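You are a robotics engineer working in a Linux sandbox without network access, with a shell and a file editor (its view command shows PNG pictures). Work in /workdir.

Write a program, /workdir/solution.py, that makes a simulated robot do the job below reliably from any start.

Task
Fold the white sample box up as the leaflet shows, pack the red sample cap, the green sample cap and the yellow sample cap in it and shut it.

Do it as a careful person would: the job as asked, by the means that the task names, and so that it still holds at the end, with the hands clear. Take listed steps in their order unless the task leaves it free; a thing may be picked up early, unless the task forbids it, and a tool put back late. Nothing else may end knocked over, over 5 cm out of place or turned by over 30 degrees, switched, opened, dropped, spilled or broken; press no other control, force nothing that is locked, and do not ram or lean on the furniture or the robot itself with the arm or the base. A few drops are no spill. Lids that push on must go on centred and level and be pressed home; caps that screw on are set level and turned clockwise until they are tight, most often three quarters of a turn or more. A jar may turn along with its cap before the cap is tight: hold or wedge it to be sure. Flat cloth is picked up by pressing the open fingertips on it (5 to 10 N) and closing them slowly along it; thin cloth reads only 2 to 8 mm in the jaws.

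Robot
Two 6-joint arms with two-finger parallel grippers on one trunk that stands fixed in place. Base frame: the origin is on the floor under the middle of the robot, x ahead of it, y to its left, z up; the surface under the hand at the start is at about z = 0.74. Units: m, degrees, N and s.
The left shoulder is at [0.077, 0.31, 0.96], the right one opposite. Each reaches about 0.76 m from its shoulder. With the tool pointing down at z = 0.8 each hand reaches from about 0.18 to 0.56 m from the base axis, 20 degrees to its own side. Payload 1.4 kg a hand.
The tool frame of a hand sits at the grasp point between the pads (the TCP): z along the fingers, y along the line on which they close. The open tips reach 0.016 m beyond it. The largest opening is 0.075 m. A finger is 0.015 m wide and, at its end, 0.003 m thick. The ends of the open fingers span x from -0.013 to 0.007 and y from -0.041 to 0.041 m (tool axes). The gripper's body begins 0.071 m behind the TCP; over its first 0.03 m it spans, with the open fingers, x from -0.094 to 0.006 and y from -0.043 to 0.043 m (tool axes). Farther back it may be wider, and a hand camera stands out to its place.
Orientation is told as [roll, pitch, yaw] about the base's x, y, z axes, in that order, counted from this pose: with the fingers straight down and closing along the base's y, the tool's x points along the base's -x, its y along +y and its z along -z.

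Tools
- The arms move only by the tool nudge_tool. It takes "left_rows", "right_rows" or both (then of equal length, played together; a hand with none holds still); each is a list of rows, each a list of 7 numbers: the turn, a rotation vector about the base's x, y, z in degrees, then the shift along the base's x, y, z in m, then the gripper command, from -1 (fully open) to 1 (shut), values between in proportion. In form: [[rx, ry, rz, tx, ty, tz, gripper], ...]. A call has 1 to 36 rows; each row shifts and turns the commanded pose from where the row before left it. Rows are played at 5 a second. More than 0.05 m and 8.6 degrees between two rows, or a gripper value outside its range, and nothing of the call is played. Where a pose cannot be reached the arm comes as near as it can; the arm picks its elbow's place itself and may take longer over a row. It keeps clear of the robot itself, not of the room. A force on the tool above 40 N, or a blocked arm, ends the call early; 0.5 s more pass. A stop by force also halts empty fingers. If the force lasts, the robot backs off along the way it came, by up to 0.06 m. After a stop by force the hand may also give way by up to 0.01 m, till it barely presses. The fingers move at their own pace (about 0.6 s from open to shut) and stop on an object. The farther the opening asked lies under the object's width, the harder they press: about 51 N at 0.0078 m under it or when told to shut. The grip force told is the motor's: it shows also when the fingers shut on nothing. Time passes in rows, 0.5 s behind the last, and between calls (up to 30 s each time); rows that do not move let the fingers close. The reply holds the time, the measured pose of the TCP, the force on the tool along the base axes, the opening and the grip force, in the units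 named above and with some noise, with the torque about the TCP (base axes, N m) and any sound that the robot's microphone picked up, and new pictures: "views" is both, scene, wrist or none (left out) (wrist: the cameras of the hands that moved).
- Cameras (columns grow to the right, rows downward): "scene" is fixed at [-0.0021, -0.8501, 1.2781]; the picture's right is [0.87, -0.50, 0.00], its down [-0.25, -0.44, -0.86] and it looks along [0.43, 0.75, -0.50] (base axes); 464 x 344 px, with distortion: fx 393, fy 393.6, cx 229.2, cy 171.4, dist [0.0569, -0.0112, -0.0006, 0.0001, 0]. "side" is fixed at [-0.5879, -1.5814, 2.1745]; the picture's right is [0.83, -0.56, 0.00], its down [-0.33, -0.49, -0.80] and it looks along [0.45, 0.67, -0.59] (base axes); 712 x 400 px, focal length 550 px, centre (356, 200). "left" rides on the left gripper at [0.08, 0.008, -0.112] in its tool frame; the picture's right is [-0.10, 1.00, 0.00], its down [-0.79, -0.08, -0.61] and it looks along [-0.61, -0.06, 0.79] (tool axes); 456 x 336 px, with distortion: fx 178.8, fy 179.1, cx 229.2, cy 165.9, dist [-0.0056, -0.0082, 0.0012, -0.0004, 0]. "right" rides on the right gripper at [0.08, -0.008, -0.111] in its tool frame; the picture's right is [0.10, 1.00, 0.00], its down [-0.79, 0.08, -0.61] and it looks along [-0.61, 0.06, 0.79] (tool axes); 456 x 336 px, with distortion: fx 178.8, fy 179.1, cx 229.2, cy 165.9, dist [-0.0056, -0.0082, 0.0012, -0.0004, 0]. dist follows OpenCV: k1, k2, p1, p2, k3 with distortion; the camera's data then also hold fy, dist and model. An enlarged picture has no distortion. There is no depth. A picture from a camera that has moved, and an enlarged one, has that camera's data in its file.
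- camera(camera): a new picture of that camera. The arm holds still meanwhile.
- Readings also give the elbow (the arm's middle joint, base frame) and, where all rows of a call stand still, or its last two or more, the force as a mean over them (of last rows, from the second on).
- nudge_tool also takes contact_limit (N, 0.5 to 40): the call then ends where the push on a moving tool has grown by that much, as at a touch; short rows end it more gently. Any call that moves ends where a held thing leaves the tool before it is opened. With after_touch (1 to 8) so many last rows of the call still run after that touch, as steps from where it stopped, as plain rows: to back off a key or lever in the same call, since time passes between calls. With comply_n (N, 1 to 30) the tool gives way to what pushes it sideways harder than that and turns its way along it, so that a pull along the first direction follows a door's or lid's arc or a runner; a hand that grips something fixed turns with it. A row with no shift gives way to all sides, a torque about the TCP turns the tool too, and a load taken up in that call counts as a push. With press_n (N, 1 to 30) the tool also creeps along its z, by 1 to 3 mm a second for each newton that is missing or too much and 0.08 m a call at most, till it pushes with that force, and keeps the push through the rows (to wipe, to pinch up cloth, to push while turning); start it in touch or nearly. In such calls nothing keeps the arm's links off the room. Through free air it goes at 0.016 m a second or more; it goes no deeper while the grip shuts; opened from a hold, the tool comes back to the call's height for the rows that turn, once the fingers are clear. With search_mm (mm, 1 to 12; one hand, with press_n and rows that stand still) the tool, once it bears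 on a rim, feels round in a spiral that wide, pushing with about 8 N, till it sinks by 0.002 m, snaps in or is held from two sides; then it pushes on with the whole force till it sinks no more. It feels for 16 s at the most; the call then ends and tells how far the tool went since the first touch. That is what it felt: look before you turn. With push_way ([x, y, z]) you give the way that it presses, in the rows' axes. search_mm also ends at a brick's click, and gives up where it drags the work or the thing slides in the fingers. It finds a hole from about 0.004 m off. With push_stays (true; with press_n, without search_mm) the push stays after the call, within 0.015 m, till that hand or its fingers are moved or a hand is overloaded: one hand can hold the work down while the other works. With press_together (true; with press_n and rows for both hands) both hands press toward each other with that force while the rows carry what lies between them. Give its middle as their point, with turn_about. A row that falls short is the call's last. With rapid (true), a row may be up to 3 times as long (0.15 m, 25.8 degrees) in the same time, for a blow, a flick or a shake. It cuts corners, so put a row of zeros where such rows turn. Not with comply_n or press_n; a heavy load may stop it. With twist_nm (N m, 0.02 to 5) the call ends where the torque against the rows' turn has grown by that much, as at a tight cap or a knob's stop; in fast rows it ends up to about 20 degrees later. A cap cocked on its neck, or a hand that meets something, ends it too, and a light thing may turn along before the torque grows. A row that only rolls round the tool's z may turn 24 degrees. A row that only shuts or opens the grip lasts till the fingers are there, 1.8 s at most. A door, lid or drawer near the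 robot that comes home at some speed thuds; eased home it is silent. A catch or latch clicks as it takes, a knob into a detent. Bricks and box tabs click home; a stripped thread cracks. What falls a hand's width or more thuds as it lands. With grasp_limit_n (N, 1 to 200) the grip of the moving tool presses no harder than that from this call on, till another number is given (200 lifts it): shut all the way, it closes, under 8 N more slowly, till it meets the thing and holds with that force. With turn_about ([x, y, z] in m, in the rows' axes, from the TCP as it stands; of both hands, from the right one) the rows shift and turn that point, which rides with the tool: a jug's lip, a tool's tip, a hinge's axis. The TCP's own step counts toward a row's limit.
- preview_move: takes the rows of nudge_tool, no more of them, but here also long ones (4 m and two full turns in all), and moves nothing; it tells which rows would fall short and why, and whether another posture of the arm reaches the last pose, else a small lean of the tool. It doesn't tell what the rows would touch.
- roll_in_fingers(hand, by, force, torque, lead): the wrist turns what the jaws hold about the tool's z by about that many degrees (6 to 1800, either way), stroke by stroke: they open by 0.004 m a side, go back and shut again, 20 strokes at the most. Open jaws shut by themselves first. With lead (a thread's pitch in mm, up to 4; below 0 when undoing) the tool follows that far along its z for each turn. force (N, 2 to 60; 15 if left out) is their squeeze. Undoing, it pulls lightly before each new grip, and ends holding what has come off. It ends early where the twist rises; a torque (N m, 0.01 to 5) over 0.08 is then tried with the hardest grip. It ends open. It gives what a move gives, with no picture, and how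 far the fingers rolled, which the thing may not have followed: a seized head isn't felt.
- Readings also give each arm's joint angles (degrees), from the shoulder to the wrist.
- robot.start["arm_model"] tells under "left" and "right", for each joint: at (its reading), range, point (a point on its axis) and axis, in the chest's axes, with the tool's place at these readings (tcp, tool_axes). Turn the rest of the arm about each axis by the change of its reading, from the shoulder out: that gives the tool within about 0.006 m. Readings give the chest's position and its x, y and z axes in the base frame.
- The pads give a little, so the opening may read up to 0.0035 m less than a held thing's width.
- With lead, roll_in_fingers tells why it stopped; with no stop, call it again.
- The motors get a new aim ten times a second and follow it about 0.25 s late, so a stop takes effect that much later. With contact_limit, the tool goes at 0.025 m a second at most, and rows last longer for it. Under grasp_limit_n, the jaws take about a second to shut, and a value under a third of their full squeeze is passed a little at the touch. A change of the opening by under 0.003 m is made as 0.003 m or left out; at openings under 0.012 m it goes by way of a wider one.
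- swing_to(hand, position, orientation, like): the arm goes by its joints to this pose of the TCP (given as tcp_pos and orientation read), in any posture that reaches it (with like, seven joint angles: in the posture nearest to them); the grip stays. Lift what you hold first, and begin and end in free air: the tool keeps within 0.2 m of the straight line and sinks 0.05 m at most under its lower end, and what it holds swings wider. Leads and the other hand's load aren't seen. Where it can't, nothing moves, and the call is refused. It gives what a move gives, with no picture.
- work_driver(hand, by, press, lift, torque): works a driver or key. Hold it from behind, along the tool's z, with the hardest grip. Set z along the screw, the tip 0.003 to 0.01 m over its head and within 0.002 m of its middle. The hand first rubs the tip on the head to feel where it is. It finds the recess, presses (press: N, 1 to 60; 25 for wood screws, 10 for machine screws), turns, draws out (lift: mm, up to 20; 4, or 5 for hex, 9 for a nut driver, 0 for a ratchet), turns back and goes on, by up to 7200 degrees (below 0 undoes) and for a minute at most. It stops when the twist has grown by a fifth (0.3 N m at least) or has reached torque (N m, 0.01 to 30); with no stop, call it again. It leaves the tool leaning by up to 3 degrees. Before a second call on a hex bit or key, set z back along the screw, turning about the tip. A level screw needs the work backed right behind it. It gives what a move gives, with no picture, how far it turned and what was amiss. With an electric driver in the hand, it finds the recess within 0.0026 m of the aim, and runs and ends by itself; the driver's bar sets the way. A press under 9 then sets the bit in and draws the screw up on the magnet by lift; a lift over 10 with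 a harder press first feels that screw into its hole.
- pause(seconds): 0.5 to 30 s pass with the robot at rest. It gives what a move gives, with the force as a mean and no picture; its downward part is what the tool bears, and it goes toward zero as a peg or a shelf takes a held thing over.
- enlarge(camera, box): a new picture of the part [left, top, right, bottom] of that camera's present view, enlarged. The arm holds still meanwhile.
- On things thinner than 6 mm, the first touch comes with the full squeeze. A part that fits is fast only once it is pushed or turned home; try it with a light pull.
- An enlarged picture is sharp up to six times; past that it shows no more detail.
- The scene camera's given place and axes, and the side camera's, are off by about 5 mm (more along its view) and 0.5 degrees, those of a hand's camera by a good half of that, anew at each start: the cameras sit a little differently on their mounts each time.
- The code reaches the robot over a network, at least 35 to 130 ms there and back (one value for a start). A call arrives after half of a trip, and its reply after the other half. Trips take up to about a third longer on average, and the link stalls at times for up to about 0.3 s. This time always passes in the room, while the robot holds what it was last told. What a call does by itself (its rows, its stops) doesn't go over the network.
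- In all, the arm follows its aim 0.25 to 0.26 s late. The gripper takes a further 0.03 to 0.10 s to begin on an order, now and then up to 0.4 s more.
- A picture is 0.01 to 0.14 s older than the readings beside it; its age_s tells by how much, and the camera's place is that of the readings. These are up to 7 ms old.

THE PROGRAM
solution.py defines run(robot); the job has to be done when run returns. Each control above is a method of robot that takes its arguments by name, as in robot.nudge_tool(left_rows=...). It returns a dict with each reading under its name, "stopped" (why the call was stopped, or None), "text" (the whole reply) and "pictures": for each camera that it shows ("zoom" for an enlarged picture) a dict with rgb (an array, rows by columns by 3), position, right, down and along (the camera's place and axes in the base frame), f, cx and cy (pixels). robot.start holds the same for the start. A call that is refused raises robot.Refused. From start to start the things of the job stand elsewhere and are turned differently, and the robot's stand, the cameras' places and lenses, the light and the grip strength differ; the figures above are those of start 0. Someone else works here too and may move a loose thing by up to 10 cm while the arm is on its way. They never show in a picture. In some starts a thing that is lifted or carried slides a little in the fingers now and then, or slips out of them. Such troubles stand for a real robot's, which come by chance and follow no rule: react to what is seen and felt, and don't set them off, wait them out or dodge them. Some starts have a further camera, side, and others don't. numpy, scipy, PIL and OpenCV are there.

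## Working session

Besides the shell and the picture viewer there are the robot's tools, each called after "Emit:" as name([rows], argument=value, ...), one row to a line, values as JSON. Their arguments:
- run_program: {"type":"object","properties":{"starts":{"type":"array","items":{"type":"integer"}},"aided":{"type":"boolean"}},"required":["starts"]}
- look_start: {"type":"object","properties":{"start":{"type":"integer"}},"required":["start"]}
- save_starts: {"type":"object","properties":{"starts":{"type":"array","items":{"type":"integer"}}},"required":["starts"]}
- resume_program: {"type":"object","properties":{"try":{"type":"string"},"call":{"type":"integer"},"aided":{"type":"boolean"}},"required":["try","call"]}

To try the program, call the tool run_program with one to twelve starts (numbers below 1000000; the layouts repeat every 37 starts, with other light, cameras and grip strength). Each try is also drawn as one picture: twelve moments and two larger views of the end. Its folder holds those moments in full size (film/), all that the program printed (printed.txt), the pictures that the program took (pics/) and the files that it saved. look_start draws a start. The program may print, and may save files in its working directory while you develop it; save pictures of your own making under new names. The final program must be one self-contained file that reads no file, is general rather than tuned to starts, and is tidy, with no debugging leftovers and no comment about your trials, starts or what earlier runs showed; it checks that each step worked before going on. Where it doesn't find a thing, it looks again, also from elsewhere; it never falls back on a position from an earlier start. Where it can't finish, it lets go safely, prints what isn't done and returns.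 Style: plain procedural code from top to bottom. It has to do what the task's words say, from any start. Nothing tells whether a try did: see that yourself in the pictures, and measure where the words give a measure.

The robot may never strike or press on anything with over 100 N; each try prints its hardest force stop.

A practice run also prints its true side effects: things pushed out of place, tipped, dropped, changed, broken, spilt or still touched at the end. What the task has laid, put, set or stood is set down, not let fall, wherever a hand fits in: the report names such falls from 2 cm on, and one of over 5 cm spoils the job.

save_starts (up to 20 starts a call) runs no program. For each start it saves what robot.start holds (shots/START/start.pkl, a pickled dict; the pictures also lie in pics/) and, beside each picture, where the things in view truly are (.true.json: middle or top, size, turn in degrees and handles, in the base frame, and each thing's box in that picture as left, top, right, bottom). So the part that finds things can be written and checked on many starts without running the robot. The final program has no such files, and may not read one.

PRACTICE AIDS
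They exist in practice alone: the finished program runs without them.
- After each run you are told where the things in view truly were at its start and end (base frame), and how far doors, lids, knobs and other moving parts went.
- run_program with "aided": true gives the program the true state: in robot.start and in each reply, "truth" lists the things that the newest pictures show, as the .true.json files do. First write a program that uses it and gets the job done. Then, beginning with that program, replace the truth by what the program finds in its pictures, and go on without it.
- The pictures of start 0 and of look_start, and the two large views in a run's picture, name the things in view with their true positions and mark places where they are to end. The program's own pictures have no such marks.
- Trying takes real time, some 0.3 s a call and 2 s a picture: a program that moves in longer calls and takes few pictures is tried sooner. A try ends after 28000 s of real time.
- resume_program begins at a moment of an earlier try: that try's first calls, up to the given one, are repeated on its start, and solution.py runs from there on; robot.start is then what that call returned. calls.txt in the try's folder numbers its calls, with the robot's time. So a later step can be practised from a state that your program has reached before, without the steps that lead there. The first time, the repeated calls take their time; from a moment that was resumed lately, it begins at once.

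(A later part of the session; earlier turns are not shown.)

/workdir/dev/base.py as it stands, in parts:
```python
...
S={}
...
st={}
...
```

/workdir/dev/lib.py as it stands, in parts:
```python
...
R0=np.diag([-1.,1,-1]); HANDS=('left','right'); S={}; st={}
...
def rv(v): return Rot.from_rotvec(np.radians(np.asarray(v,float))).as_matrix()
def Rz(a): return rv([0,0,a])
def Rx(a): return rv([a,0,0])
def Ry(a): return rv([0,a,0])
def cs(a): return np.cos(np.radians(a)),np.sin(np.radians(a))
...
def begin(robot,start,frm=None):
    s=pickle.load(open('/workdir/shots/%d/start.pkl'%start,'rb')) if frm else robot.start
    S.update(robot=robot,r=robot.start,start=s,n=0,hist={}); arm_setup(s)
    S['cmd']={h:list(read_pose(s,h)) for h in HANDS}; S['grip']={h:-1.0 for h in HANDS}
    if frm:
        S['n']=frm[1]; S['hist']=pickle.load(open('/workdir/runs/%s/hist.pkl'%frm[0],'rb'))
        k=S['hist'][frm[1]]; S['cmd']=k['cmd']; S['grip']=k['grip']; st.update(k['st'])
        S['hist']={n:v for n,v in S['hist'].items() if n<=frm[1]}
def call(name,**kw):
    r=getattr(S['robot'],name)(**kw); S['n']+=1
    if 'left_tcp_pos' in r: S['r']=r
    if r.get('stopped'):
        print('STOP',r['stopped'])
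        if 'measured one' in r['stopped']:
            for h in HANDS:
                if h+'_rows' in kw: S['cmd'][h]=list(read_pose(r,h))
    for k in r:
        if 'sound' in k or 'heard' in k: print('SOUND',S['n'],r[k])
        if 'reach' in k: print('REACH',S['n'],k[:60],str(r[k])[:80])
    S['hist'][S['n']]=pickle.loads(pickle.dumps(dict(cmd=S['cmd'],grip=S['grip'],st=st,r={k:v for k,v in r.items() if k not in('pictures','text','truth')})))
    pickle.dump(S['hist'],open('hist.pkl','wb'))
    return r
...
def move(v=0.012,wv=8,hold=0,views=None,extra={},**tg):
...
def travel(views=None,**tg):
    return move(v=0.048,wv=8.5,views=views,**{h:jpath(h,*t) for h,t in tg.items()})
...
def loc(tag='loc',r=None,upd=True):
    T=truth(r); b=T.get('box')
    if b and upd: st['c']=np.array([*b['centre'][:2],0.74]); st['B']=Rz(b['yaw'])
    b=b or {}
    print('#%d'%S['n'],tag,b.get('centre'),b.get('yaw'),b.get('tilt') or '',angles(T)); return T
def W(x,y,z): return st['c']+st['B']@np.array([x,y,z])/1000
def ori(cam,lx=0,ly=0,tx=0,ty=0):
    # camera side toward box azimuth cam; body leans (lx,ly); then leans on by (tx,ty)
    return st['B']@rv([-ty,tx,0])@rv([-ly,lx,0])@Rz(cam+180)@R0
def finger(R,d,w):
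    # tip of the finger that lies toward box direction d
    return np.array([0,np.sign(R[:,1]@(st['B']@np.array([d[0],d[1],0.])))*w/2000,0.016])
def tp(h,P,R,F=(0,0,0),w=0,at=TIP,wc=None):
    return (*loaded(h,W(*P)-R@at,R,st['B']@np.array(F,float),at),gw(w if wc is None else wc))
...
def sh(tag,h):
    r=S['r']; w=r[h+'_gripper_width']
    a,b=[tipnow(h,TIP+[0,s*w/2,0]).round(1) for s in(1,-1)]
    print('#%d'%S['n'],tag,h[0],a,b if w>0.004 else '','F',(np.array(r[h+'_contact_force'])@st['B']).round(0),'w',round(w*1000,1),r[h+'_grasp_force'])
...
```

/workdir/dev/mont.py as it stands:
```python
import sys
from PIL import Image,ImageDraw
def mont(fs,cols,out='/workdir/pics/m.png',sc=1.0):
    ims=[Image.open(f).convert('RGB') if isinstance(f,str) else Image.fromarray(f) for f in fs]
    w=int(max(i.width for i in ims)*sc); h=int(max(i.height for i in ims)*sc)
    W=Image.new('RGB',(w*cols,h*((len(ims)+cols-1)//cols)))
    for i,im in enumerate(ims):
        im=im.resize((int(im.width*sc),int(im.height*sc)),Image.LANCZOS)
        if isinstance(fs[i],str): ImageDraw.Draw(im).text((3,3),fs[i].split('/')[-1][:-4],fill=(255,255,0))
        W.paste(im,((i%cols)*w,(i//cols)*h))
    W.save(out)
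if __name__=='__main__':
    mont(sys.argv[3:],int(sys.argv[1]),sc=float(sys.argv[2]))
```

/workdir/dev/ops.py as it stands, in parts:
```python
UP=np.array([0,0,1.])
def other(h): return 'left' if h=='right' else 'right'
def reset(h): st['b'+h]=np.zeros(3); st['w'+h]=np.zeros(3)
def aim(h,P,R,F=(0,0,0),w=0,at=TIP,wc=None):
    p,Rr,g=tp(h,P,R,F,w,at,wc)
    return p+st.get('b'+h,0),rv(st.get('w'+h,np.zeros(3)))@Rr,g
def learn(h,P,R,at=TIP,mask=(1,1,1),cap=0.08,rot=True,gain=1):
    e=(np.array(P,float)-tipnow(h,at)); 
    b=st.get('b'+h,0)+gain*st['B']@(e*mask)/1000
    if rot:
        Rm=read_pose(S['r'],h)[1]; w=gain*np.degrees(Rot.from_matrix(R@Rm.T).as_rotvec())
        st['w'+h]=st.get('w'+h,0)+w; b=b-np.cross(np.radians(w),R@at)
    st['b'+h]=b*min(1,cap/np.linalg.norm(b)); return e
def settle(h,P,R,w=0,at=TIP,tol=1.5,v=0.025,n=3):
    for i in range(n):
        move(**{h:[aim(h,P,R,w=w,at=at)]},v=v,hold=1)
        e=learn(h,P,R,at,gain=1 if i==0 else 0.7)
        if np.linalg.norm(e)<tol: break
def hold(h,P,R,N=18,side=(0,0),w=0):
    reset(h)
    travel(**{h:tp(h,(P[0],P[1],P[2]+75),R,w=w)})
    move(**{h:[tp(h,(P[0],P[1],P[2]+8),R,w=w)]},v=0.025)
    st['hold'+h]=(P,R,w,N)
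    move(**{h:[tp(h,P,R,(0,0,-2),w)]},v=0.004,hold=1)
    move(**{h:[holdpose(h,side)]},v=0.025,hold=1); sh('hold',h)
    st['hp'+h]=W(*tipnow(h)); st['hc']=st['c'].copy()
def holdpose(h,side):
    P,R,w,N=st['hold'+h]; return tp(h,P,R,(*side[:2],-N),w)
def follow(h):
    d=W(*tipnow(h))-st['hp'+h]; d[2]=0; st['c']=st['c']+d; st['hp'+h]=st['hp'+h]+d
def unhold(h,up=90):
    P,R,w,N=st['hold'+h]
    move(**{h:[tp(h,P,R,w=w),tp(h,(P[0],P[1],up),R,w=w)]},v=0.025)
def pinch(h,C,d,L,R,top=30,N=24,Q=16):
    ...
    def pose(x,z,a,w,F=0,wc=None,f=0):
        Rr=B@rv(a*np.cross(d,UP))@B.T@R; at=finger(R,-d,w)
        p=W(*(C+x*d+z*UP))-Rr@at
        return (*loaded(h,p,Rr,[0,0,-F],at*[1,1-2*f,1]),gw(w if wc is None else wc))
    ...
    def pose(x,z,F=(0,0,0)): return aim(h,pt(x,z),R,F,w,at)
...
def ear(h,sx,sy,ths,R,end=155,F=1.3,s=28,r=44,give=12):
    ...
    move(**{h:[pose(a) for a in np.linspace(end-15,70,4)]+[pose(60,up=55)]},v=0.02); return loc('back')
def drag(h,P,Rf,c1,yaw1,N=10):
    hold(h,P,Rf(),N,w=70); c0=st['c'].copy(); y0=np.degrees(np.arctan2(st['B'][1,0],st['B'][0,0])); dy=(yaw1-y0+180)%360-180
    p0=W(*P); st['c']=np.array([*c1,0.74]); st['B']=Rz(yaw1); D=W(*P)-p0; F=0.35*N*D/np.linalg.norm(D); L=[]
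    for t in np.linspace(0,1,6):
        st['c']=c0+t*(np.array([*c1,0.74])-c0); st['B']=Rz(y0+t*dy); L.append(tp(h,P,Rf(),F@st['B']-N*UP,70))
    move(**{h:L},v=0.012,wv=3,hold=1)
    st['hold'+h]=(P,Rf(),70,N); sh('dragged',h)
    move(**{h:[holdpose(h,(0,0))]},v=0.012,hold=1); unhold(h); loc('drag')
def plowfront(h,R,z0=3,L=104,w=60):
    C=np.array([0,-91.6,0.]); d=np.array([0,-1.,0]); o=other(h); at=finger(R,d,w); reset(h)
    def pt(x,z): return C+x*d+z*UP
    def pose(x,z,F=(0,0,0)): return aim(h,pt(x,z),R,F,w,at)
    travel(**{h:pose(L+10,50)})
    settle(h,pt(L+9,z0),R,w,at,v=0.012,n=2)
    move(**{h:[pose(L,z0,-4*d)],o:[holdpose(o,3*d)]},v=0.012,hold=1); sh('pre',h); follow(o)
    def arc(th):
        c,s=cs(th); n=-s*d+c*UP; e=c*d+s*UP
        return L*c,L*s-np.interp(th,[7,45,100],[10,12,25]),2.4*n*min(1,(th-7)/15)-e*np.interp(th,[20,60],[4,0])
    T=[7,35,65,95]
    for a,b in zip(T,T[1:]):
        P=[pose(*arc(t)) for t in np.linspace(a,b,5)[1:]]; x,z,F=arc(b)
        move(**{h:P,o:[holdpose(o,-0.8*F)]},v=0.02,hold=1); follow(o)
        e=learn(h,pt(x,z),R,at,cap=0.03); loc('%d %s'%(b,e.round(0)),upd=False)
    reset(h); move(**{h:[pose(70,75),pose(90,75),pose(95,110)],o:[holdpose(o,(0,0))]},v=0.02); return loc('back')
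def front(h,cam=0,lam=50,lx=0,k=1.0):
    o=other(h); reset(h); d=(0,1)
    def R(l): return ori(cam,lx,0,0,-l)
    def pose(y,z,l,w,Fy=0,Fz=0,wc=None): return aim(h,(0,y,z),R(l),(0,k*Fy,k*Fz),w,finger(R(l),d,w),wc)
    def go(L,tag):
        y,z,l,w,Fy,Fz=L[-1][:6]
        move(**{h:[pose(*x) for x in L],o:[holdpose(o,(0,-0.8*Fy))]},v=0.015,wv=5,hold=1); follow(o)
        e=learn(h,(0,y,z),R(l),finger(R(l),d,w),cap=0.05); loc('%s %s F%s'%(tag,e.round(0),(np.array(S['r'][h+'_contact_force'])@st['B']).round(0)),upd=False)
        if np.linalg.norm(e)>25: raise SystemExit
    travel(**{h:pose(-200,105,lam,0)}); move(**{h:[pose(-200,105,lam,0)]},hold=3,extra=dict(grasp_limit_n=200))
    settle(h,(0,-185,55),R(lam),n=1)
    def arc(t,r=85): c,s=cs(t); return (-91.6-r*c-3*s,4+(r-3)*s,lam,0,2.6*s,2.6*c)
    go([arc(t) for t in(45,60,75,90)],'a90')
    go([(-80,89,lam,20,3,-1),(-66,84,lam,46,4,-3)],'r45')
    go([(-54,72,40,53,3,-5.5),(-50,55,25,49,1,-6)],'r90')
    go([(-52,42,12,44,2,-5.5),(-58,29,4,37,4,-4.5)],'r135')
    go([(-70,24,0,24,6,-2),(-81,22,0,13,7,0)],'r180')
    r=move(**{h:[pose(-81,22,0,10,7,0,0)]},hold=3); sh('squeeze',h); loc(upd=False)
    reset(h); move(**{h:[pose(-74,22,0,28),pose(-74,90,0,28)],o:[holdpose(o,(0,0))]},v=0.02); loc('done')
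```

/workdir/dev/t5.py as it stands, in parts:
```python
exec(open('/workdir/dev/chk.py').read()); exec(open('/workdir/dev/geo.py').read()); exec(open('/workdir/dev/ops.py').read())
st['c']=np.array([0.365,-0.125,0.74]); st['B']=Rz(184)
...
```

Emit:
resume_program(try="029_start2", call=85, aided=true)

```text
start 2: the program ran to its end; ended at 226 s after 63 calls; force stops 0; side effects: none; picture: runs/030_start2/film.png
truly, at the start (base frame, m): white sample box middle [0.409, -0.18, 0.741], turned 172.0 degrees; red sample cap middle [0.278, 0.177, 0.753], turned 145.0 degrees; white sample box inside top [0.409, -0.182, 0.743], turned 172.0 degrees; green sample cap middle [0.496, 0.147, 0.753], turned 28.0 degrees; yellow sample cap middle [0.381, 0.129, 0.753], turned 1.0 degrees; white sample box right side middle [0.298, -0.164, 0.741], turned to 0.0 degrees (shut 90.0, open 0.0); white sample box right front ear middle [0.315, -0.048, 0.741], turned to -0.0 degrees (shut 90.0, open 0.0); white sample box front wall middle [0.426, -0.064, 0.741], turned to -0.0 degrees (shut 90.0, open 0.0); white sample box right back ear middle [0.282, -0.28, 0.741], turned to 0.0 degrees (shut 90.0, open 0.0); purple paste jar middle [0.235, 0.345, 0.759], turned -90.0 degrees; white sample box inner wall middle [0.434, -0.007, 0.741], turned to 0.0 degrees (shut 90.0, open 0.0); white sample box wall top middle [0.43, -0.035, 0.741], turned to -0.0 degrees (shut 90.0, open 0.0); white sample box back wall middle [0.393, -0.296, 0.741], turned to -0.0 degrees (shut 90.0, open 0.0); white sample box left side middle [0.52, -0.196, 0.741], turned to 0.0 degrees (shut 90.0, open 0.0); teal box middle [0.42, 0.43, 0.767], turned -90.0 degrees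; white sample box left front ear middle [0.537, -0.08, 0.741], turned to -0.0 degrees (shut 90.0, open 0.0)
truly, at the end (base frame, m): white sample box middle [0.384, -0.186, 0.742], turned 178.0 degrees; red sample cap middle [0.278, 0.177, 0.753], turned 145.0 degrees; white sample box inside top [0.384, -0.188, 0.743], turned 178.0 degrees; green sample cap middle [0.496, 0.147, 0.753], turned 28.0 degrees; yellow sample cap middle [0.381, 0.129, 0.753], turned 1.0 degrees; white sample box back wall middle [0.38, -0.303, 0.741], turned to -0.0 degrees (shut 90.0, open 0.0); white sample box right back ear middle [0.308, -0.278, 0.777], turned to 78.3 degrees (shut 90.0, open 0.0); white sample box left back ear middle [0.455, -0.291, 0.775], turned to 60.0 degrees (shut 90.0, open 0.0); white sample box front wall middle [0.388, -0.069, 0.742], turned to 0.0 degrees (shut 90.0, open 0.0); white sample box right side middle [0.286, -0.183, 0.765], turned to 63.7 degrees (shut 90.0, open 0.0); white sample box wall top middle [0.389, -0.04, 0.742], turned to -0.0 degrees (shut 90.0, open 0.0); white sample box right front ear middle [0.29, -0.065, 0.764], turned to -0.7 degrees (shut 90.0, open 0.0); white sample box left side middle [0.481, -0.19, 0.765], turned to 65.6 degrees (shut 90.0, open 0.0); white sample box inner wall middle [0.39, -0.012, 0.742], turned to -0.0 degrees (shut 90.0, open 0.0); white sample box left front ear middle [0.485, -0.072, 0.765], turned to 1.1 degrees (shut 90.0, open 0.0); white sample box lid middle [0.376, -0.415, 0.741], turned to 0.0 degrees (shut 90.0, open 0.0)
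truly, parts that move: white sample box right side turns from 90 (shut) to 0 (open) degrees: 0 at the start, 0 to 81.8 on the way, 63.7 at the end; white sample box right front ear turns from 90 (shut) to 0 (open) degrees: -0 at the start, -3.5 to 1.2 on the way, -0.7 at the end; white sample box front wall turns from 90 (shut) to 0 (open) degrees: -0 at the start, -0 to 0.3 on the way, 0 at the end; white sample box right back ear turns from 90 (shut) to 0 (open) degrees: 0 at the start, -2.8 to 152.2 on the way, 78.3 at the end; white sample box inner wall turns from 90 (shut) to 0 (open) degrees: 0 at the start, 0 to 0 on the way, -0 at the end; white sample box wall top turns from 90 (shut) to 0 (open) degrees: -0 at the start, -0 to -0 on the way, -0 at the end; white sample box back wall turns from 90 (shut) to 0 (open) degrees: -0 at the start, -0.1 to -0 on the way, -0 at the end; white sample box left side turns from 90 (shut) to 0 (open) degrees: 0 at the start, 0 to 82 on the way, 65.6 at the end
her arm; short by 0.009 m and 2.0 degrees
REACH 103 right hand out of reach, approached as far as the arm can row 1 (row 1: the arm would meet the other arm; short by 0.014 m and 2.0 degrees
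#104 pinched [0.38, -0.14, 0.742] 177.0  lfe=-1 rfe=-3 ls=65 rs=63 lbe=77 rbe=78
#109 hold r [ 5.7 77.3 19.3]  F [-0. -0.  0.] w 0.0 43.7
[-7. -3.  4.][ 2. -3. -3.][ 4. -1. -5.][3. 3. 1.][2. 3. 2.]#118 ear l [-85.  -54.7  36.6]  F [ 1. -1. -0.] w 0.0 40.9
#120 back [0.337, -0.156, 0.742] -174.0  lbe=77 lfe=1 ls=66 rbe=78 rs=63
IK! left [ 0.202 -0.032  0.825] [ 57.  14. 134.  14.  81. 118.] 0.0038
REACH 121 left hand out of reach, approached as far as the arm can row 7 (row 7: joint 6 at its end (1 is at the shoulder); short by 0.006 m and 1.
IK! left [ 0.202 -0.032  0.825] [ 57.  14. 134.  14.  81. 118.] 0.0038
IK! left [ 0.202 -0.032  0.77 ] [ 57.  25. 137.  -0.  81. 118.] 0.0038
IK! left [ 0.202 -0.032  0.77 ] [ 57.  25. 137.  -0.  81. 118.] 0.0038
REACH 124 left hand out of reach, approached as far as the arm can row 1 (row 1: joint 6 at its end (1 is at the shoulder); short by 0.004 m and 2.
[ 8. -5. -3.][-1. -2. -2.][-3.  2. -0.][-4.  3.  3.]IK! left [ 0.253 -0.103  0.798] [ 56.  33. 113.  16.  81. 118.] 0.0021
IK! left [ 0.247 -0.108  0.794] [ 57.  34. 113.  16.  81. 118.] 0.006
REACH 129 left hand out of reach, approached as far as the arm can row 3 (row 3: joint 6 at its end (1 is at the shoulder); short by 0.011 m and 1.
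[ 5. 11. -0.]#129 ear l [ 78.9 -61.9  39.3]  F [ 0.  0. -0.] w 0.0 40.6
#131 back [0.384, -0.177, 0.742] 178.0  rbe=78 rs=64 lbe=77 ls=66 lfe=1
#135 pre l [  -1.3 -171.     9. ] [  -0.2 -113.8   26.4] F [ 0. -0.  0.] w 59.8 0.1
#137 35 [-10.  -4.  -2.] [0.383, -0.187, 0.742] 178.0  lbe=77 rbe=78 lfe=1 ls=66 rs=64
#139 65 [-0.  7. -4.] [0.383, -0.187, 0.742] 178.0  lbe=65 rbe=78 lfe=1 ls=66 rs=64
IK! left [ 0.41  -0.144  0.842] [48. 81.  5. 78. 89. 47.] 0.009
IK! left [ 0.409 -0.158  0.844] [49. 81.  5. 78. 89. 48.] 0.0183
IK! left [ 0.409 -0.171  0.844] [50. 81.  5. 78. 90. 49.] 0.0276
IK! left [ 0.408 -0.185  0.841] [51. 82.  5. 77. 90. 50.] 0.0367
REACH 140 left hand out of reach, approached as far as the arm can row 1 (row 1: the arm can't take that pose from this posture; short by 0.007 m a
#141 95 [-4. 64. -1.] [0.383, -0.187, 0.742] 178.0  lbe=54 rbe=78 lfe=1 ls=66 rs=64
#143 back [0.383, -0.187, 0.741] 178.0  lbe=43 rbe=78 ls=66 lfe=1
#148 a90 [ 26. -57.  -9.] F[ 1. -0.  0.] [0.384, -0.186, 0.742] 178.0  rbe=78 lbe=60 rs=64 ls=66 lfe=1
```

```bash
cd /workdir; head -14 runs/030_start2/printed.txt | cut -c1-170;  python3 dev/mont.py 3 0.8 $(ls runs/030_start2/pics/*zoom.png | head -4 | tail -3)
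```

```text
#91 hold r [ -0.3 -24.8   3.1] [-0.3 45.   3.3] F [-1. -1. 11.] w 69.8 0.1
#92 dragged r [ -5.4 -21.3   2.6] [-5.5 48.9  3.6] F [-2.  3. 11.] w 70.2 0.8
#95 drag [0.38, -0.14, 0.742] 177.0  rs=63 rbe=78 ls=65 lbe=77 lfe=-1 rfe=-3
REACH 96 right hand out of reach, approached as far as the arm can row 7 (row 7: the arm would meet the other arm; short by 0.009 m and 0.0 degrees
REACH 97 right hand out of reach, approached as far as the arm can row 1 (row 1: the arm would meet the other arm; short by 0.017 m and 0.0 degrees
REACH 98 right hand out of reach, approached as far as the arm can row 3 (row 3: the arm would meet the other arm; short by 0.003 m and 0.0 degrees
REACH 99 right hand out of reach, approached as far as the arm can row 1 (row 1: the arm would meet the other arm; short by 0.018 m and 1.0 degrees
#99 down r [  -6.8 -182.    73.2] [  -6.  -107.3   77.8] F [-0.  3.  2.] w 74.9 0.2
#100 close r [  -4.6 -157.9   70.1]  F [ 0. -1.  1.] w 0.0 32.3
REACH 101 right hand out of reach, approached as far as the arm can row 1 (row 1: the arm would meet the other arm; short by 0.011 m and 1.0 degrees
#101 lift r [  -1.1 -150.2   70.3]  F [-0. -0. -1.] w 0.0 32.6
REACH 102 right hand out of reach, approached as far as the arm can row 1 (row 1: the arm would meet the other arm; short by 0.009 m and 2.0 degrees
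REACH 103 right hand out of reach, approached as far as the arm can row 1 (row 1: the arm would meet the other arm; short by 0.014 m and 2.0 degrees
#104 pinched [0.38, -0.14, 0.742] 177.0  lfe=-1 rfe=-3 ls=65 rs=63 lbe=77 rbe=78
```

View /workdir/pics/m.png

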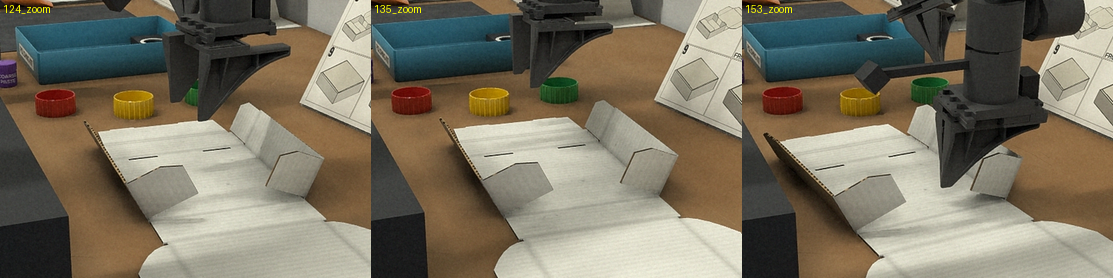

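```bash
cd /workdir; python3 - <<'EOF'
s=open('dev/ops.py').read()
i=s.index('def drag('); j=s.index('def plowfront(')
s=s[:i]+'''def drag(T,c1,yaw1,N=6):
    for h,(P,R) in T.items():
        if st.get('hold'+h) is None: hold(h,P,R,N)
    c0=st['c'].copy(); y0=np.degrees(np.arctan2(st['B'][1,0],st['B'][0,0])); dy=(yaw1-y0+180)%360-180
    p0={h:W(*T[h][0]) for h in T}; st['c']=np.array([*c1,0.74]); st['B']=Rz(yaw1); D={h:W(*T[h][0])-p0[h] for h in T}; L={h:[] for h in T}
    for t in np.linspace(0,1,6):
        st['c']=c0+t*(np.array([*c1,0.74])-c0); st['B']=Rz(y0+t*dy)
        for h,(P,R) in T.items(): L[h].append(tp(h,P,R,0.35*N*D[h]/np.linalg.norm(D[h])@st['B']-N*UP))
    move(**L,v=0.012,wv=3,hold=1)
    for h in T: sh('dragged',h)
    move(**{h:[tp(h,P,R,-N*UP),tp(h,P,R),tp(h,(P[0],P[1],90),R)] for h,(P,R) in T.items()},v=0.02); loc('drag')
    for h in T: st['hold'+h]=None
def park(*H):
    travel(**{h:(np.array([0.27,0.4 if h=='left' else -0.4,0.96]),R0,S['grip'][h]) for h in H})
'''+s[j:]
s=s.replace("tp(h,(P[0],P[1],up),R,w=w)]},v=0.025)","tp(h,(P[0],P[1],up),R,w=w)]},v=0.025); st['hold'+h]=None")
open('dev/ops.py','w').write(s)
s=open('dev/lib.py').read()
s=s.replace("str(r[k])[:80])","str(r[k])[:80]); bad=True").replace("    if r.get('stopped'):\n","    bad=bool(r.get('stopped'))\n    if bad:\n").replace("    return r\ndef mkrows","    if bad and not st.get('lax'): loc('abort'); raise SystemExit\n    return r\ndef mkrows")
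open('dev/lib.py','w').write(s)
EOF
cat > dev/e10.py <<'EOF'
def run(robot):
    begin(robot,2,('029_start2',85))
    unhold('left',90); move(left=[tp('left',(0,-120,90),ori(0,14,-20))],v=0.03)
    drag({'left':((0,-120,3),ori(0,14,-20)),'right':((0,200,3),ori(0))},(0.365,-0.125),184)
    park('left')
    pinch('right',(0,-146),(0,-1),51,ori(0,0,0),top=38); loc('pinched')
    move(right=[tp('right',(0,-100,110),ori(0,0,20))],v=0.03)
    hold('right',(0,30,3),ori(0,0,20),18)
    ear('left',-1,-1,65,ori(55,15,-25))
    ear('left',1,-1,63,ori(45,0,-20))
    plowfront('left',ori(0,10,0,0,-12))
    front('left',0,lx=15)
EOF
cat dev/lib.py dev/ops.py dev/e10.py > solution.py
```

```text
(no output)
```

Emit:
resume_program(try="029_start2", call=85, aided=true)

```text
start 2: the program ran to its end; ended at 243 s after 71 calls; force stops 0; side effects: sample carton is still touched; sample carton inner is still touched; picture: runs/031_start2/film.png
truly, at the start (base frame, m): white sample box middle [0.409, -0.18, 0.741], turned 172.0 degrees; red sample cap middle [0.278, 0.177, 0.753], turned 145.0 degrees; white sample box inside top [0.409, -0.182, 0.743], turned 172.0 degrees; green sample cap middle [0.496, 0.147, 0.753], turned 28.0 degrees; yellow sample cap middle [0.381, 0.129, 0.753], turned 1.0 degrees; white sample box right side middle [0.298, -0.164, 0.741], turned to 0.0 degrees (shut 90.0, open 0.0); white sample box right front ear middle [0.315, -0.048, 0.741], turned to -0.0 degrees (shut 90.0, open 0.0); white sample box front wall middle [0.426, -0.064, 0.741], turned to -0.0 degrees (shut 90.0, open 0.0); white sample box right back ear middle [0.282, -0.28, 0.741], turned to 0.0 degrees (shut 90.0, open 0.0); purple paste jar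 middle [0.235, 0.345, 0.759], turned -90.0 degrees; white sample box inner wall middle [0.434, -0.007, 0.741], turned to 0.0 degrees (shut 90.0, open 0.0); white sample box wall top middle [0.43, -0.035, 0.741], turned to -0.0 degrees (shut 90.0, open 0.0); white sample box back wall middle [0.393, -0.296, 0.741], turned to -0.0 degrees (shut 90.0, open 0.0); white sample box left side middle [0.52, -0.196, 0.741], turned to 0.0 degrees (shut 90.0, open 0.0); teal box middle [0.42, 0.43, 0.767], turned -90.0 degrees; white sample box left front ear middle [0.537, -0.08, 0.741], turned to -0.0 degrees (shut 90.0, open 0.0)
truly, at the end (base frame, m): white sample box middle [0.377, -0.16, 0.741], turned -179.0 degrees; red sample cap middle [0.278, 0.177, 0.753], turned 145.0 degrees; white sample box inside top [0.378, -0.162, 0.743], turned -179.0 degrees; green sample cap middle [0.496, 0.147, 0.753], turned 28.0 degrees; yellow sample cap middle [0.381, 0.129, 0.753], turned 1.0 degrees; white sample box inner wall middle [0.377, -0.092, 0.797], turned to 79.3 degrees (shut 90.0, open 0.0); white sample box wall top middle [0.377, -0.066, 0.796], turned to 17.9 degrees (shut 90.0, open 0.0); white sample box front wall middle [0.377, -0.067, 0.767], turned to 86.5 degrees (shut 90.0, open 0.0); white sample box back wall middle [0.379, -0.277, 0.741], turned to 0.0 degrees (shut 90.0, open 0.0); white sample box right back ear middle [0.313, -0.255, 0.773], turned to 77.9 degrees (shut 90.0, open 0.0); white sample box left back ear middle [0.443, -0.254, 0.772], turned to 76.6 degrees (shut 90.0, open 0.0); white sample box right front ear middle [0.303, -0.095, 0.771], turned to 139.9 degrees (shut 90.0, open 0.0); white sample box left front ear middle [0.449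, -0.092, 0.771], turned to 136.5 degrees (shut 90.0, open 0.0); white sample box right side middle [0.285, -0.161, 0.766], turned to 76.8 degrees (shut 90.0, open 0.0); white sample box left side middle [0.469, -0.159, 0.767], turned to 77.7 degrees (shut 90.0, open 0.0); white sample box lid middle [0.38, -0.389, 0.741], turned to -0.0 degrees (shut 90.0, open 0.0)
truly, parts that move: white sample box right side turns from 90 (shut) to 0 (open) degrees: 0 at the start, 0 to 76.8 on the way, 76.8 at the end; white sample box right front ear turns from 90 (shut) to 0 (open) degrees: -0 at the start, -2.8 to 158.5 on the way, 139.9 at the end; white sample box front wall turns from 90 (shut) to 0 (open) degrees: -0 at the start, -0.1 to 86.5 on the way, 86.5 at the end; white sample box right back ear turns from 90 (shut) to 0 (open) degrees: 0 at the start, 0 to 78.7 on the way, 77.9 at the end; white sample box inner wall turns from 90 (shut) to 0 (open) degrees: 0 at the start, 0 to 79.3 on the way, 79.3 at the end; white sample box wall top turns from 90 (shut) to 0 (open) degrees: -0 at the start, -0 to 20.1 on the way, 17.9 at the end; white sample box back wall turns from 90 (shut) to 0 (open) degrees: -0 at the start, -0 to -0 on the way, 0 at the end; white sample box left side turns from 90 (shut) to 0 (open) degrees: 0 at the start, 0 to 78.9 on the way, 77.7 at the end
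#91 hold l [   3.4 -122.4    3.4]  F [-0.  0.  7.] w 0.0 41.0
#95 hold r [ -0.9 200.1   2.3]  F [ 0. -0.  6.] w 0.0 44.3
#96 dragged l [  -4.4 -114.7    2.7]  F [-2.  2.  4.] w 0.0 40.5
#96 dragged r [ -2.6 195.1   2.4]  F [-0.  0.  3.] w 0.0 43.4
#98 drag [0.378, -0.141, 0.742] -180.0  rfe=-3 lbe=77 rbe=78 lfe=-1
#103 down r [   0.5 -201.1   -0.2] [   0.6 -126.3    3.7] F [ 1.  1. 25.] w 74.9 0.1
#104 close r [   0.2 -199.8   -0.2] [   0.3 -127.5    3.6] F [-0. -2. 25.] w 72.4 10.8
#105 lift r [   1.8 -174.5   30.2] [   1.5 -135.4    0.2] F [-0. -3. 19.] w 49.3 14.2
#108 pinched [0.377, -0.16, 0.742] -179.0  iw=15 wt=3 lfe=-1 rfe=-3 ls=65 rs=63 lbe=77 rbe=78
#113 hold r [ 1.9 32.9  0.2]  F [ 0. -1. 16.] w 0.0 38.7
[-4. -3.  4.][-0.  1.  2.][ 4. -1. -6.][ 3.  2. -2.][-2.  3.  3.]#122 ear l [-81.1 -54.   35.5]  F [ 1. -1.  1.] w 0.0 40.8
#124 back [0.377, -0.16, 0.741] -179.0  lfe=75 rbe=78 lbe=77 rs=63 ls=61 wt=3 iw=15 rfe=-3
[ 4. -5. -1.][-3.  0.  1.][-1.  2.  0.][-2.  1.  0.][-0. -0.  0.]#133 ear l [ 84.2 -50.8  38.4]  F [-0. -0.  0.] w 0.0 41.1
#135 back [0.377, -0.16, 0.741] -179.0  rfe=81 rbe=78 lbe=77 rs=61 ls=61 wt=3 iw=15 lfe=75
#139 pre l [  -3.8 -190.     7.3] [  -3.3 -131.7   21.6] F [-0. -3.  1.] w 60.1 0.7
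#141 35 [ 4. -8.  0.] [0.377, -0.16, 0.741] -179.0  iw=28 wt=13 fw=14 rbe=78 rfe=81 lbe=77 lfe=75 rs=61 ls=61
#143 65 [ 1.  7. -5.] [0.377, -0.16, 0.741] -179.0  iw=30 wt=14 fw=36 rbe=78 lbe=77 rfe=81 rs=61 lfe=75 ls=61
#145 95 [ 1. -5. -6.] [0.377, -0.16, 0.741] -179.0  iw=58 wt=20 fw=62 rbe=78 lbe=77 rfe=81 rs=61 ls=61 lfe=79
#147 back [0.377, -0.16, 0.741] -179.0  iw=28 rbe=78 lbe=77 wt=7 rs=61 ls=62 fw=29 rfe=81 lfe=75
#152 a90 [ 1. -6. -9.] F[-0. -2.  0.] [0.377, -0.16, 0.741] -179.0  iw=43 wt=13 fw=64 rbe=78 lbe=77 rfe=81 rs=61 lfe=75 ls=62
#154 r45 [  1. -12. -20.] F[ 0. -2.  7.] [0.377, -0.16, 0.741] -179.0  iw=79 wt=20 fw=58 rfe=92 rbe=78 lbe=77 lfe=90 rs=64 ls=66
#156 r90 [  2. -34. -28.] F[ 2.  2. 14.] [0.377, -0.16, 0.741] -179.0  iw=79 wt=18 fw=86 rbe=78 lbe=77 rfe=140 lfe=136 rs=77 ls=78
```

```bash
cd /workdir; python3 - <<'EOF'
s=open('dev/ops.py').read()
i=s.index("    travel(**{h:pose(-200,105,lam,0)})"); j=s.index("    go([(-52,42,12,44")
s=s[:i]+'''    travel(**{h:pose(-195,105,45,0)}); move(**{h:[pose(-195,105,45,0)]},hold=3,extra=dict(grasp_limit_n=200))
    move(**{h:[pose(-180,50,45,0)]},v=0.02)
    settle(h,(0,-150,16),R(45),n=1)
    def arc(t,r=40): c,s=cs(t); return (-91.6-r*c-3*s,2+r*s-3*c,np.interp(t,[30,90],[45,60]),0,5*s,5*c)
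    go([arc(t) for t in(30,45,60)],'a60')
    go([arc(t) for t in(75,92)],'a92')
    go([(-93,52,62,19,4.5,0),(-84,64,62,30,4,0),(-72,77,62,46,5,-2)],'r45')
    go([(-57,70,44,52,4,-5),(-51,55,26,48,1,-6)],'r90')
'''+s[j:]
open('dev/ops.py','w').write(s)
EOF
cat > dev/e10.py <<'EOF'
def run(robot):
    begin(robot,2,('031_start2',147))
    front('left',0,lx=12)
EOF
cat dev/lib.py dev/ops.py dev/e10.py > solution.py
```

```text
(no output)
```

Emit:
resume_program(try="031_start2", call=147, aided=true)

```text
start 2: the program ran to its end; ended at 242 s after 10 calls; force stops 0; side effects: sample carton is still touched; sample carton front is still touched; sample carton roll is still touched; picture: runs/032_start2/film.png
truly, at the start (base frame, m): white sample box middle [0.409, -0.18, 0.741], turned 172.0 degrees; red sample cap middle [0.278, 0.177, 0.753], turned 145.0 degrees; white sample box inside top [0.409, -0.182, 0.743], turned 172.0 degrees; green sample cap middle [0.496, 0.147, 0.753], turned 28.0 degrees; yellow sample cap middle [0.381, 0.129, 0.753], turned 1.0 degrees; white sample box right side middle [0.298, -0.164, 0.741], turned to 0.0 degrees (shut 90.0, open 0.0); white sample box right front ear middle [0.315, -0.048, 0.741], turned to -0.0 degrees (shut 90.0, open 0.0); white sample box front wall middle [0.426, -0.064, 0.741], turned to -0.0 degrees (shut 90.0, open 0.0); white sample box right back ear middle [0.282, -0.28, 0.741], turned to 0.0 degrees (shut 90.0, open 0.0); purple paste jar middle [0.235, 0.345, 0.759], turned -90.0 degrees; white sample box inner wall middle [0.434, -0.007, 0.741], turned to 0.0 degrees (shut 90.0, open 0.0); white sample box wall top middle [0.43, -0.035, 0.741], turned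 to -0.0 degrees (shut 90.0, open 0.0); white sample box back wall middle [0.393, -0.296, 0.741], turned to -0.0 degrees (shut 90.0, open 0.0); white sample box left side middle [0.52, -0.196, 0.741], turned to 0.0 degrees (shut 90.0, open 0.0); teal box middle [0.42, 0.43, 0.767], turned -90.0 degrees; white sample box left front ear middle [0.537, -0.08, 0.741], turned to -0.0 degrees (shut 90.0, open 0.0)
truly, at the end (base frame, m): white sample box middle [0.377, -0.16, 0.741], turned -179.0 degrees; red sample cap middle [0.278, 0.177, 0.753], turned 145.0 degrees; white sample box inside top [0.377, -0.162, 0.743], turned -179.0 degrees; green sample cap middle [0.496, 0.147, 0.753], turned 28.0 degrees; yellow sample cap middle [0.381, 0.129, 0.753], turned 1.0 degrees; white sample box front wall middle [0.377, -0.071, 0.767], turned to 96.5 degrees (shut 90.0, open 0.0); white sample box wall top middle [0.377, -0.075, 0.796], turned to 6.2 degrees (shut 90.0, open 0.0); white sample box right front ear middle [0.303, -0.08, 0.777], turned to 105.7 degrees (shut 90.0, open 0.0); white sample box inner wall middle [0.377, -0.092, 0.818], turned to 26.7 degrees (shut 90.0, open 0.0); white sample box back wall middle [0.379, -0.277, 0.741], turned to 0.0 degrees (shut 90.0, open 0.0); white sample box right back ear middle [0.304, -0.255, 0.777], turned to 77.9 degrees (shut 90.0, open 0.0); white sample box left back ear middle [0.452, -0.254, 0.777], turned to 76.6 degrees (shut 90.0, open 0.0); white sample box left front ear middle [0.45, -0.079, 0.777], turned to 105.5 degrees (shut 90.0, open 0.0); white sample box right side middle [0.279, -0.161, 0.764], turned to 61.5 degrees (shut 90.0, open 0.0); white sample box left side middle [0.476, -0.159,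 0.764], turned to 62.4 degrees (shut 90.0, open 0.0); white sample box lid middle [0.38, -0.389, 0.741], turned to -0.0 degrees (shut 90.0, open 0.0)
truly, parts that move: white sample box right side turns from 90 (shut) to 0 (open) degrees: 0 at the start, 0 to 72.2 on the way, 61.5 at the end; white sample box right front ear turns from 90 (shut) to 0 (open) degrees: -0 at the start, -2.8 to 158.5 on the way, 105.7 at the end; white sample box front wall turns from 90 (shut) to 0 (open) degrees: -0 at the start, -0.1 to 96.5 on the way, 96.5 at the end; white sample box right back ear turns from 90 (shut) to 0 (open) degrees: 0 at the start, 0 to 78.7 on the way, 77.9 at the end; white sample box inner wall turns from 90 (shut) to 0 (open) degrees: 0 at the start, 0 to 58.4 on the way, 26.7 at the end; white sample box wall top turns from 90 (shut) to 0 (open) degrees: -0 at the start, -0 to 20.1 on the way, 6.2 at the end; white sample box back wall turns from 90 (shut) to 0 (open) degrees: -0 at the start, -0 to -0 on the way, 0 at the end; white sample box left side turns from 90 (shut) to 0 (open) degrees: 0 at the start, 0 to 78.9 on the way, 62.4 at the end
#153 a60 [  5.  -8. -11.] F[ 0. -2. -1.] [0.377, -0.16, 0.741] -179.0  wt=7 iw=28 fw=68 rfe=81 lfe=78 rbe=78 lbe=77 rs=61 ls=62
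#155 a92 [ 4.  0. -7.] F[-1. -3.  3.] [0.377, -0.16, 0.741] -179.0  wt=7 iw=28 fw=81 rfe=85 lfe=85 rbe=78 lbe=77 rs=61 ls=62
#157 r45 [-13.   9.  29.] F[ 0. -3. -0.] [0.377, -0.16, 0.741] -179.0  fw=96 wt=6 rfe=106 iw=27 rbe=78 lbe=77 lfe=106 rs=62 ls=62
```

```bash
cd /workdir; python3 - <<'EOF'
s=open('dev/ops.py').read()
i=s.index("def front(")
s=s[:i]+'''def trace(h,path,o=None,gain=0.7,cap=0.05,lim=25,show=()):
    E=[]
    for i,(P,R,w,at,F) in enumerate(path):
        kw={h:[aim(h,P,R,F,w,at)]}
        if o: kw[o]=[holdpose(o,-0.8*np.array(F,float))]
        move(**kw,v=0.015,wv=5,hold=1)
        if o: follow(o)
        e=learn(h,P,R,at,cap=cap,gain=gain); print(*e.round(0).astype(int),sep=',',end=' ')
        if i in show: loc('',upd=False)
        if np.linalg.norm(e)>lim: loc('lim'); raise SystemExit
def front(h,cam=0,lx=0):
    o=other(h); reset(h); d=(0,1)
    def R(l): return ori(cam,lx,0,0,-l)
    def wp(y,z,l,w,Fy=0,Fz=0): return np.array([0,y,z]),R(l),w,finger(R(l),d,w),(0,Fy,Fz)
    def pose(*a): P,Rr,w,at,F=wp(*a); return aim(h,P,Rr,F,w,at)
    travel(**{h:pose(-195,105,45,0)}); move(**{h:[pose(-195,105,45,0)]},hold=3,extra=dict(grasp_limit_n=200))
    move(**{h:[pose(-180,50,45,0)]},v=0.02)
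    settle(h,(0,-150,16),R(45),n=1)
    def arc(t,r=38): c,s=cs(t); F=np.interp(t,[30,60,92],[0,2.8,4]); return (-91.6-r*c-3*s,2+r*s-3*c,np.interp(t,[30,90],[45,60]),0,F*s,F*c)
    L=[arc(t) for t in(30,45,60,75,90)]+[(-93,52,62,19,3.5,0),(-84,64,62,30,3,0),(-72,77,62,46,2.6,-1.5),(-63,75,53,50,2.8,-2.5),(-57,69,44,51,3,-3),(-53,62,35,50,3,-3.5),(-51,55,26,48,3,-3.5)]
    L+=[(-51,47,18,46,3.5,-3),(-53,38,11,42,4,-2.5),(-58,29,4,37,4.5,-2),(-66,25,0,28,5,-1),(-74,22,0,20,5,0),(-81,22,0,13,5,0)]
    trace(h,[wp(*x) for x in L],o,show=(4,7,9,11,14,16,17))
    p,Rr,g=pose(-81,22,0,10,5,0)
    r=move(**{h:[(p,Rr,1)]},hold=3); sh('squeeze',h); loc(upd=False)
    reset(h); move(**{h:[pose(-74,22,0,28)]},hold=2); move(**{h:[pose(-74,90,0,28)],o:[holdpose(o,(0,0))]},v=0.02); loc('done')
'''
open('dev/ops.py','w').write(s)
EOF
cat dev/lib.py dev/ops.py dev/e10.py > solution.py
```

```text
(no output)
```

Emit:
resume_program(try="031_start2", call=147, aided=true)

```text
start 2: the program ran to its end; ended at 254 s after 23 calls; force stops 0; side effects: sample carton is still touched; sample carton inner is still touched; picture: runs/033_start2/film.png
truly, at the start (base frame, m): white sample box middle [0.409, -0.18, 0.741], turned 172.0 degrees; red sample cap middle [0.278, 0.177, 0.753], turned 145.0 degrees; white sample box inside top [0.409, -0.182, 0.743], turned 172.0 degrees; green sample cap middle [0.496, 0.147, 0.753], turned 28.0 degrees; yellow sample cap middle [0.381, 0.129, 0.753], turned 1.0 degrees; white sample box right side middle [0.298, -0.164, 0.741], turned to 0.0 degrees (shut 90.0, open 0.0); white sample box right front ear middle [0.315, -0.048, 0.741], turned to -0.0 degrees (shut 90.0, open 0.0); white sample box front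 wall middle [0.426, -0.064, 0.741], turned to -0.0 degrees (shut 90.0, open 0.0); white sample box right back ear middle [0.282, -0.28, 0.741], turned to 0.0 degrees (shut 90.0, open 0.0); purple paste jar middle [0.235, 0.345, 0.759], turned -90.0 degrees; white sample box inner wall middle [0.434, -0.007, 0.741], turned to 0.0 degrees (shut 90.0, open 0.0); white sample box wall top middle [0.43, -0.035, 0.741], turned to -0.0 degrees (shut 90.0, open 0.0); white sample box back wall middle [0.393, -0.296, 0.741], turned to -0.0 degrees (shut 90.0, open 0.0); white sample box left side middle [0.52, -0.196, 0.741], turned to 0.0 degrees (shut 90.0, open 0.0); teal box middle [0.42, 0.43, 0.767], turned -90.0 degrees; white sample box left front ear middle [0.537, -0.08, 0.741], turned to -0.0 degrees (shut 90.0, open 0.0)
truly, at the end (base frame, m): white sample box middle [0.377, -0.16, 0.741], turned -179.0 degrees; red sample cap middle [0.278, 0.177, 0.753], turned 145.0 degrees; white sample box inside top [0.378, -0.162, 0.743], turned -179.0 degrees; green sample cap middle [0.496, 0.147, 0.753], turned 28.0 degrees; yellow sample cap middle [0.381, 0.129, 0.753], turned 1.0 degrees; white sample box wall top middle [0.377, -0.088, 0.792], turned to 19.1 degrees (shut 90.0, open 0.0); white sample box inner wall middle [0.377, -0.115, 0.794], turned to 53.6 degrees (shut 90.0, open 0.0); white sample box front wall middle [0.377, -0.077, 0.766], turned to 109.6 degrees (shut 90.0, open 0.0); white sample box back wall middle [0.379, -0.277, 0.741], turned to 0.0 degrees (shut 90.0, open 0.0); white sample box right front ear middle [0.291, -0.098, 0.771], turned to 149.5 degrees (shut 90.0, open 0.0); white sample box right back ear middle [0.304, -0.255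, 0.777], turned to 77.9 degrees (shut 90.0, open 0.0); white sample box left front ear middle [0.462, -0.096, 0.771], turned to 149.5 degrees (shut 90.0, open 0.0); white sample box left back ear middle [0.453, -0.254, 0.777], turned to 76.6 degrees (shut 90.0, open 0.0); white sample box right side middle [0.279, -0.161, 0.764], turned to 61.6 degrees (shut 90.0, open 0.0); white sample box left side middle [0.476, -0.159, 0.764], turned to 61.7 degrees (shut 90.0, open 0.0); white sample box lid middle [0.38, -0.389, 0.741], turned to -0.0 degrees (shut 90.0, open 0.0)
truly, parts that move: white sample box right side turns from 90 (shut) to 0 (open) degrees: 0 at the start, 0 to 62.9 on the way, 61.6 at the end; white sample box right front ear turns from 90 (shut) to 0 (open) degrees: -0 at the start, -0 to 149.5 on the way, 149.5 at the end; white sample box front wall turns from 90 (shut) to 0 (open) degrees: -0 at the start, -0 to 109.6 on the way, 109.6 at the end; white sample box right back ear turns from 90 (shut) to 0 (open) degrees: 0 at the start, 0 to 77.9 on the way, 77.9 at the end; white sample box inner wall turns from 90 (shut) to 0 (open) degrees: 0 at the start, 0 to 53.6 on the way, 53.6 at the end; white sample box wall top turns from 90 (shut) to 0 (open) degrees: -0 at the start, -0 to 19.1 on the way, 19.1 at the end; white sample box back wall turns from 90 (shut) to 0 (open) degrees: -0 at the start, -0 to -0 on the way, 0 at the end; white sample box left side turns from 90 (shut) to 0 (open) degrees: 0 at the start, 0 to 63 on the way, 61.7 at the end
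1,4,2 2,-2,-2 1,-4,-2 1,0,0 1,1,0 #157  [0.377, -0.16, 0.741] -179.0  wt=7 fw=77 iw=28 rfe=83 lfe=83 rbe=78 lbe=77 rs=61 ls=62
-4,-2,3 -4,2,4 -4,4,10 #161  [0.377, -0.16, 0.741] -179.0  wt=7 fw=92 iw=28 rfe=98 lfe=98 rbe=78 lbe=77 rs=61 ls=62
-4,3,8 -3,3,2 #164  [0.377, -0.16, 0.741] -179.0  wt=12 fw=101 iw=35 rfe=118 lfe=118 rbe=78 lbe=77 rs=62 ls=63
-1,-1,-6 0,-4,-8 #167  [0.377, -0.16, 0.741] -179.0  wt=15 iw=45 fw=105 rfe=134 lfe=134 rbe=78 lbe=77 rs=63 ls=63
3,-13,-12 4,-18,-18 #170 lim [0.377, -0.16, 0.741] -179.0  wt=19 iw=54 fw=110 rfe=150 rbe=78 lfe=150 lbe=77 rs=62 ls=62
```

```bash
cd /workdir; python3 dev/mont.py 3 0.9 $(ls runs/033_start2/pics/*zoom.png | tail -5)
```

```text
(no output)
```

View /workdir/pics/m.png

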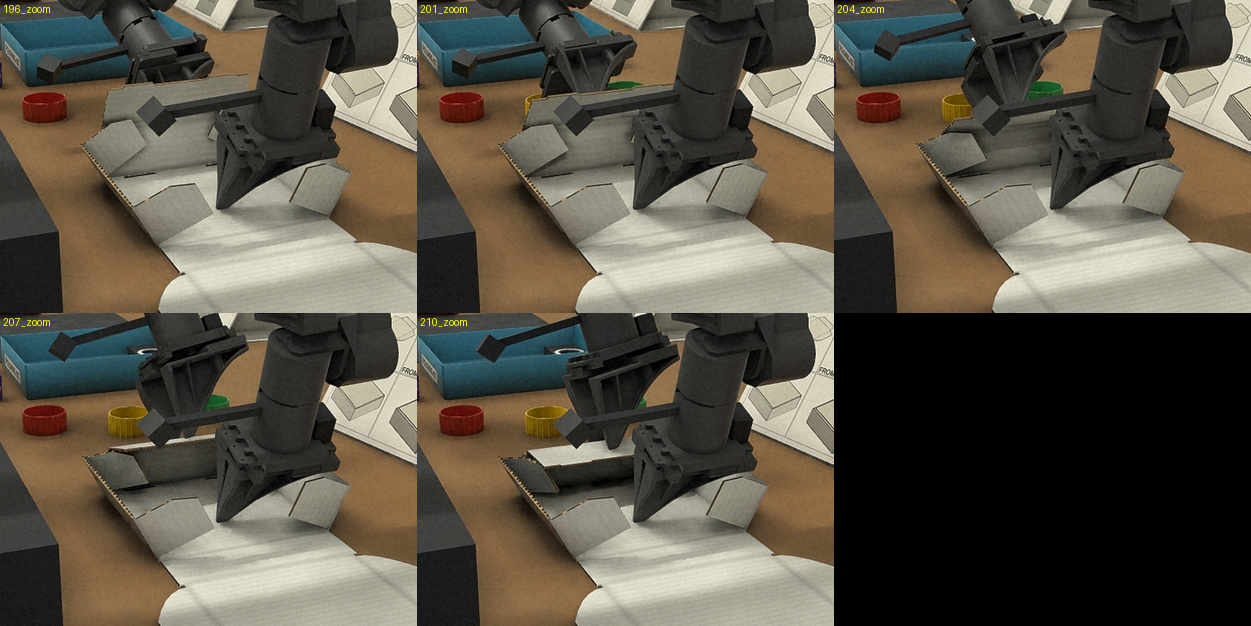

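```bash
cd /workdir; python3 - <<'EOF'
s=open('dev/ops.py').read()
i=s.index("    L=[arc(t) for t in(30,45"); j=s.index("    p,Rr,g=pose(-81,22")
s=s[:i]+'''    L=[arc(t) for t in(30,45,60,75,88)]+[(-95,52,62,19,3.2,1.5),(-86,68,62,34,2.6,1.5),(-76,82,62,50,2.2,1),(-68,87,60,56,2.2,-1),(-60,81,53,58,2.5,-2.5),(-55,72,45,57,2.7,-3.2),(-52,62,36,54,2.8,-3.7)]
    L+=[(-51,53,27,50,3,-3.8),(-52,44,18,46,3.5,-3.5),(-55,35,10,41,4,-3),(-60,28,4,35,4.5,-2),(-67,24,0,28,5,-1),(-74,22,0,20,5,0),(-81,22,0,13,5,0)]
    trace(h,[wp(*x) for x in L],o,show=(4,8,9,10,11,13,15,17,18))
'''+s[j:]
s+='''def upright(h,sx,R,y=-60):
    reset(h); travel(**{h:aim(h,(sx*128,y,85),R)})
    move(**{h:[aim(h,(sx*128,y,30),R),aim(h,(sx*93,y,30),R,(-sx*1.5,0,0))]},v=0.02,hold=1); loc('up',upd=False)
    move(**{h:[aim(h,(sx*115,y,32),R),aim(h,(sx*115,y,90),R)]},v=0.02)
'''
open('dev/ops.py','w').write(s)
EOF
cat > dev/e10.py <<'EOF'
def run(robot):
    begin(robot,2,('031_start2',147))
    move(left=[tp('left',(0,-190,120),ori(0,10,0,0,-12))],hold=3)
    upright('left',-1,ori(55,10,-30)); upright('left',1,ori(45,0,-20))
    front('left',0,lx=12)
EOF
cat dev/lib.py dev/ops.py dev/e10.py > solution.py
```

```text
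(no output)
```

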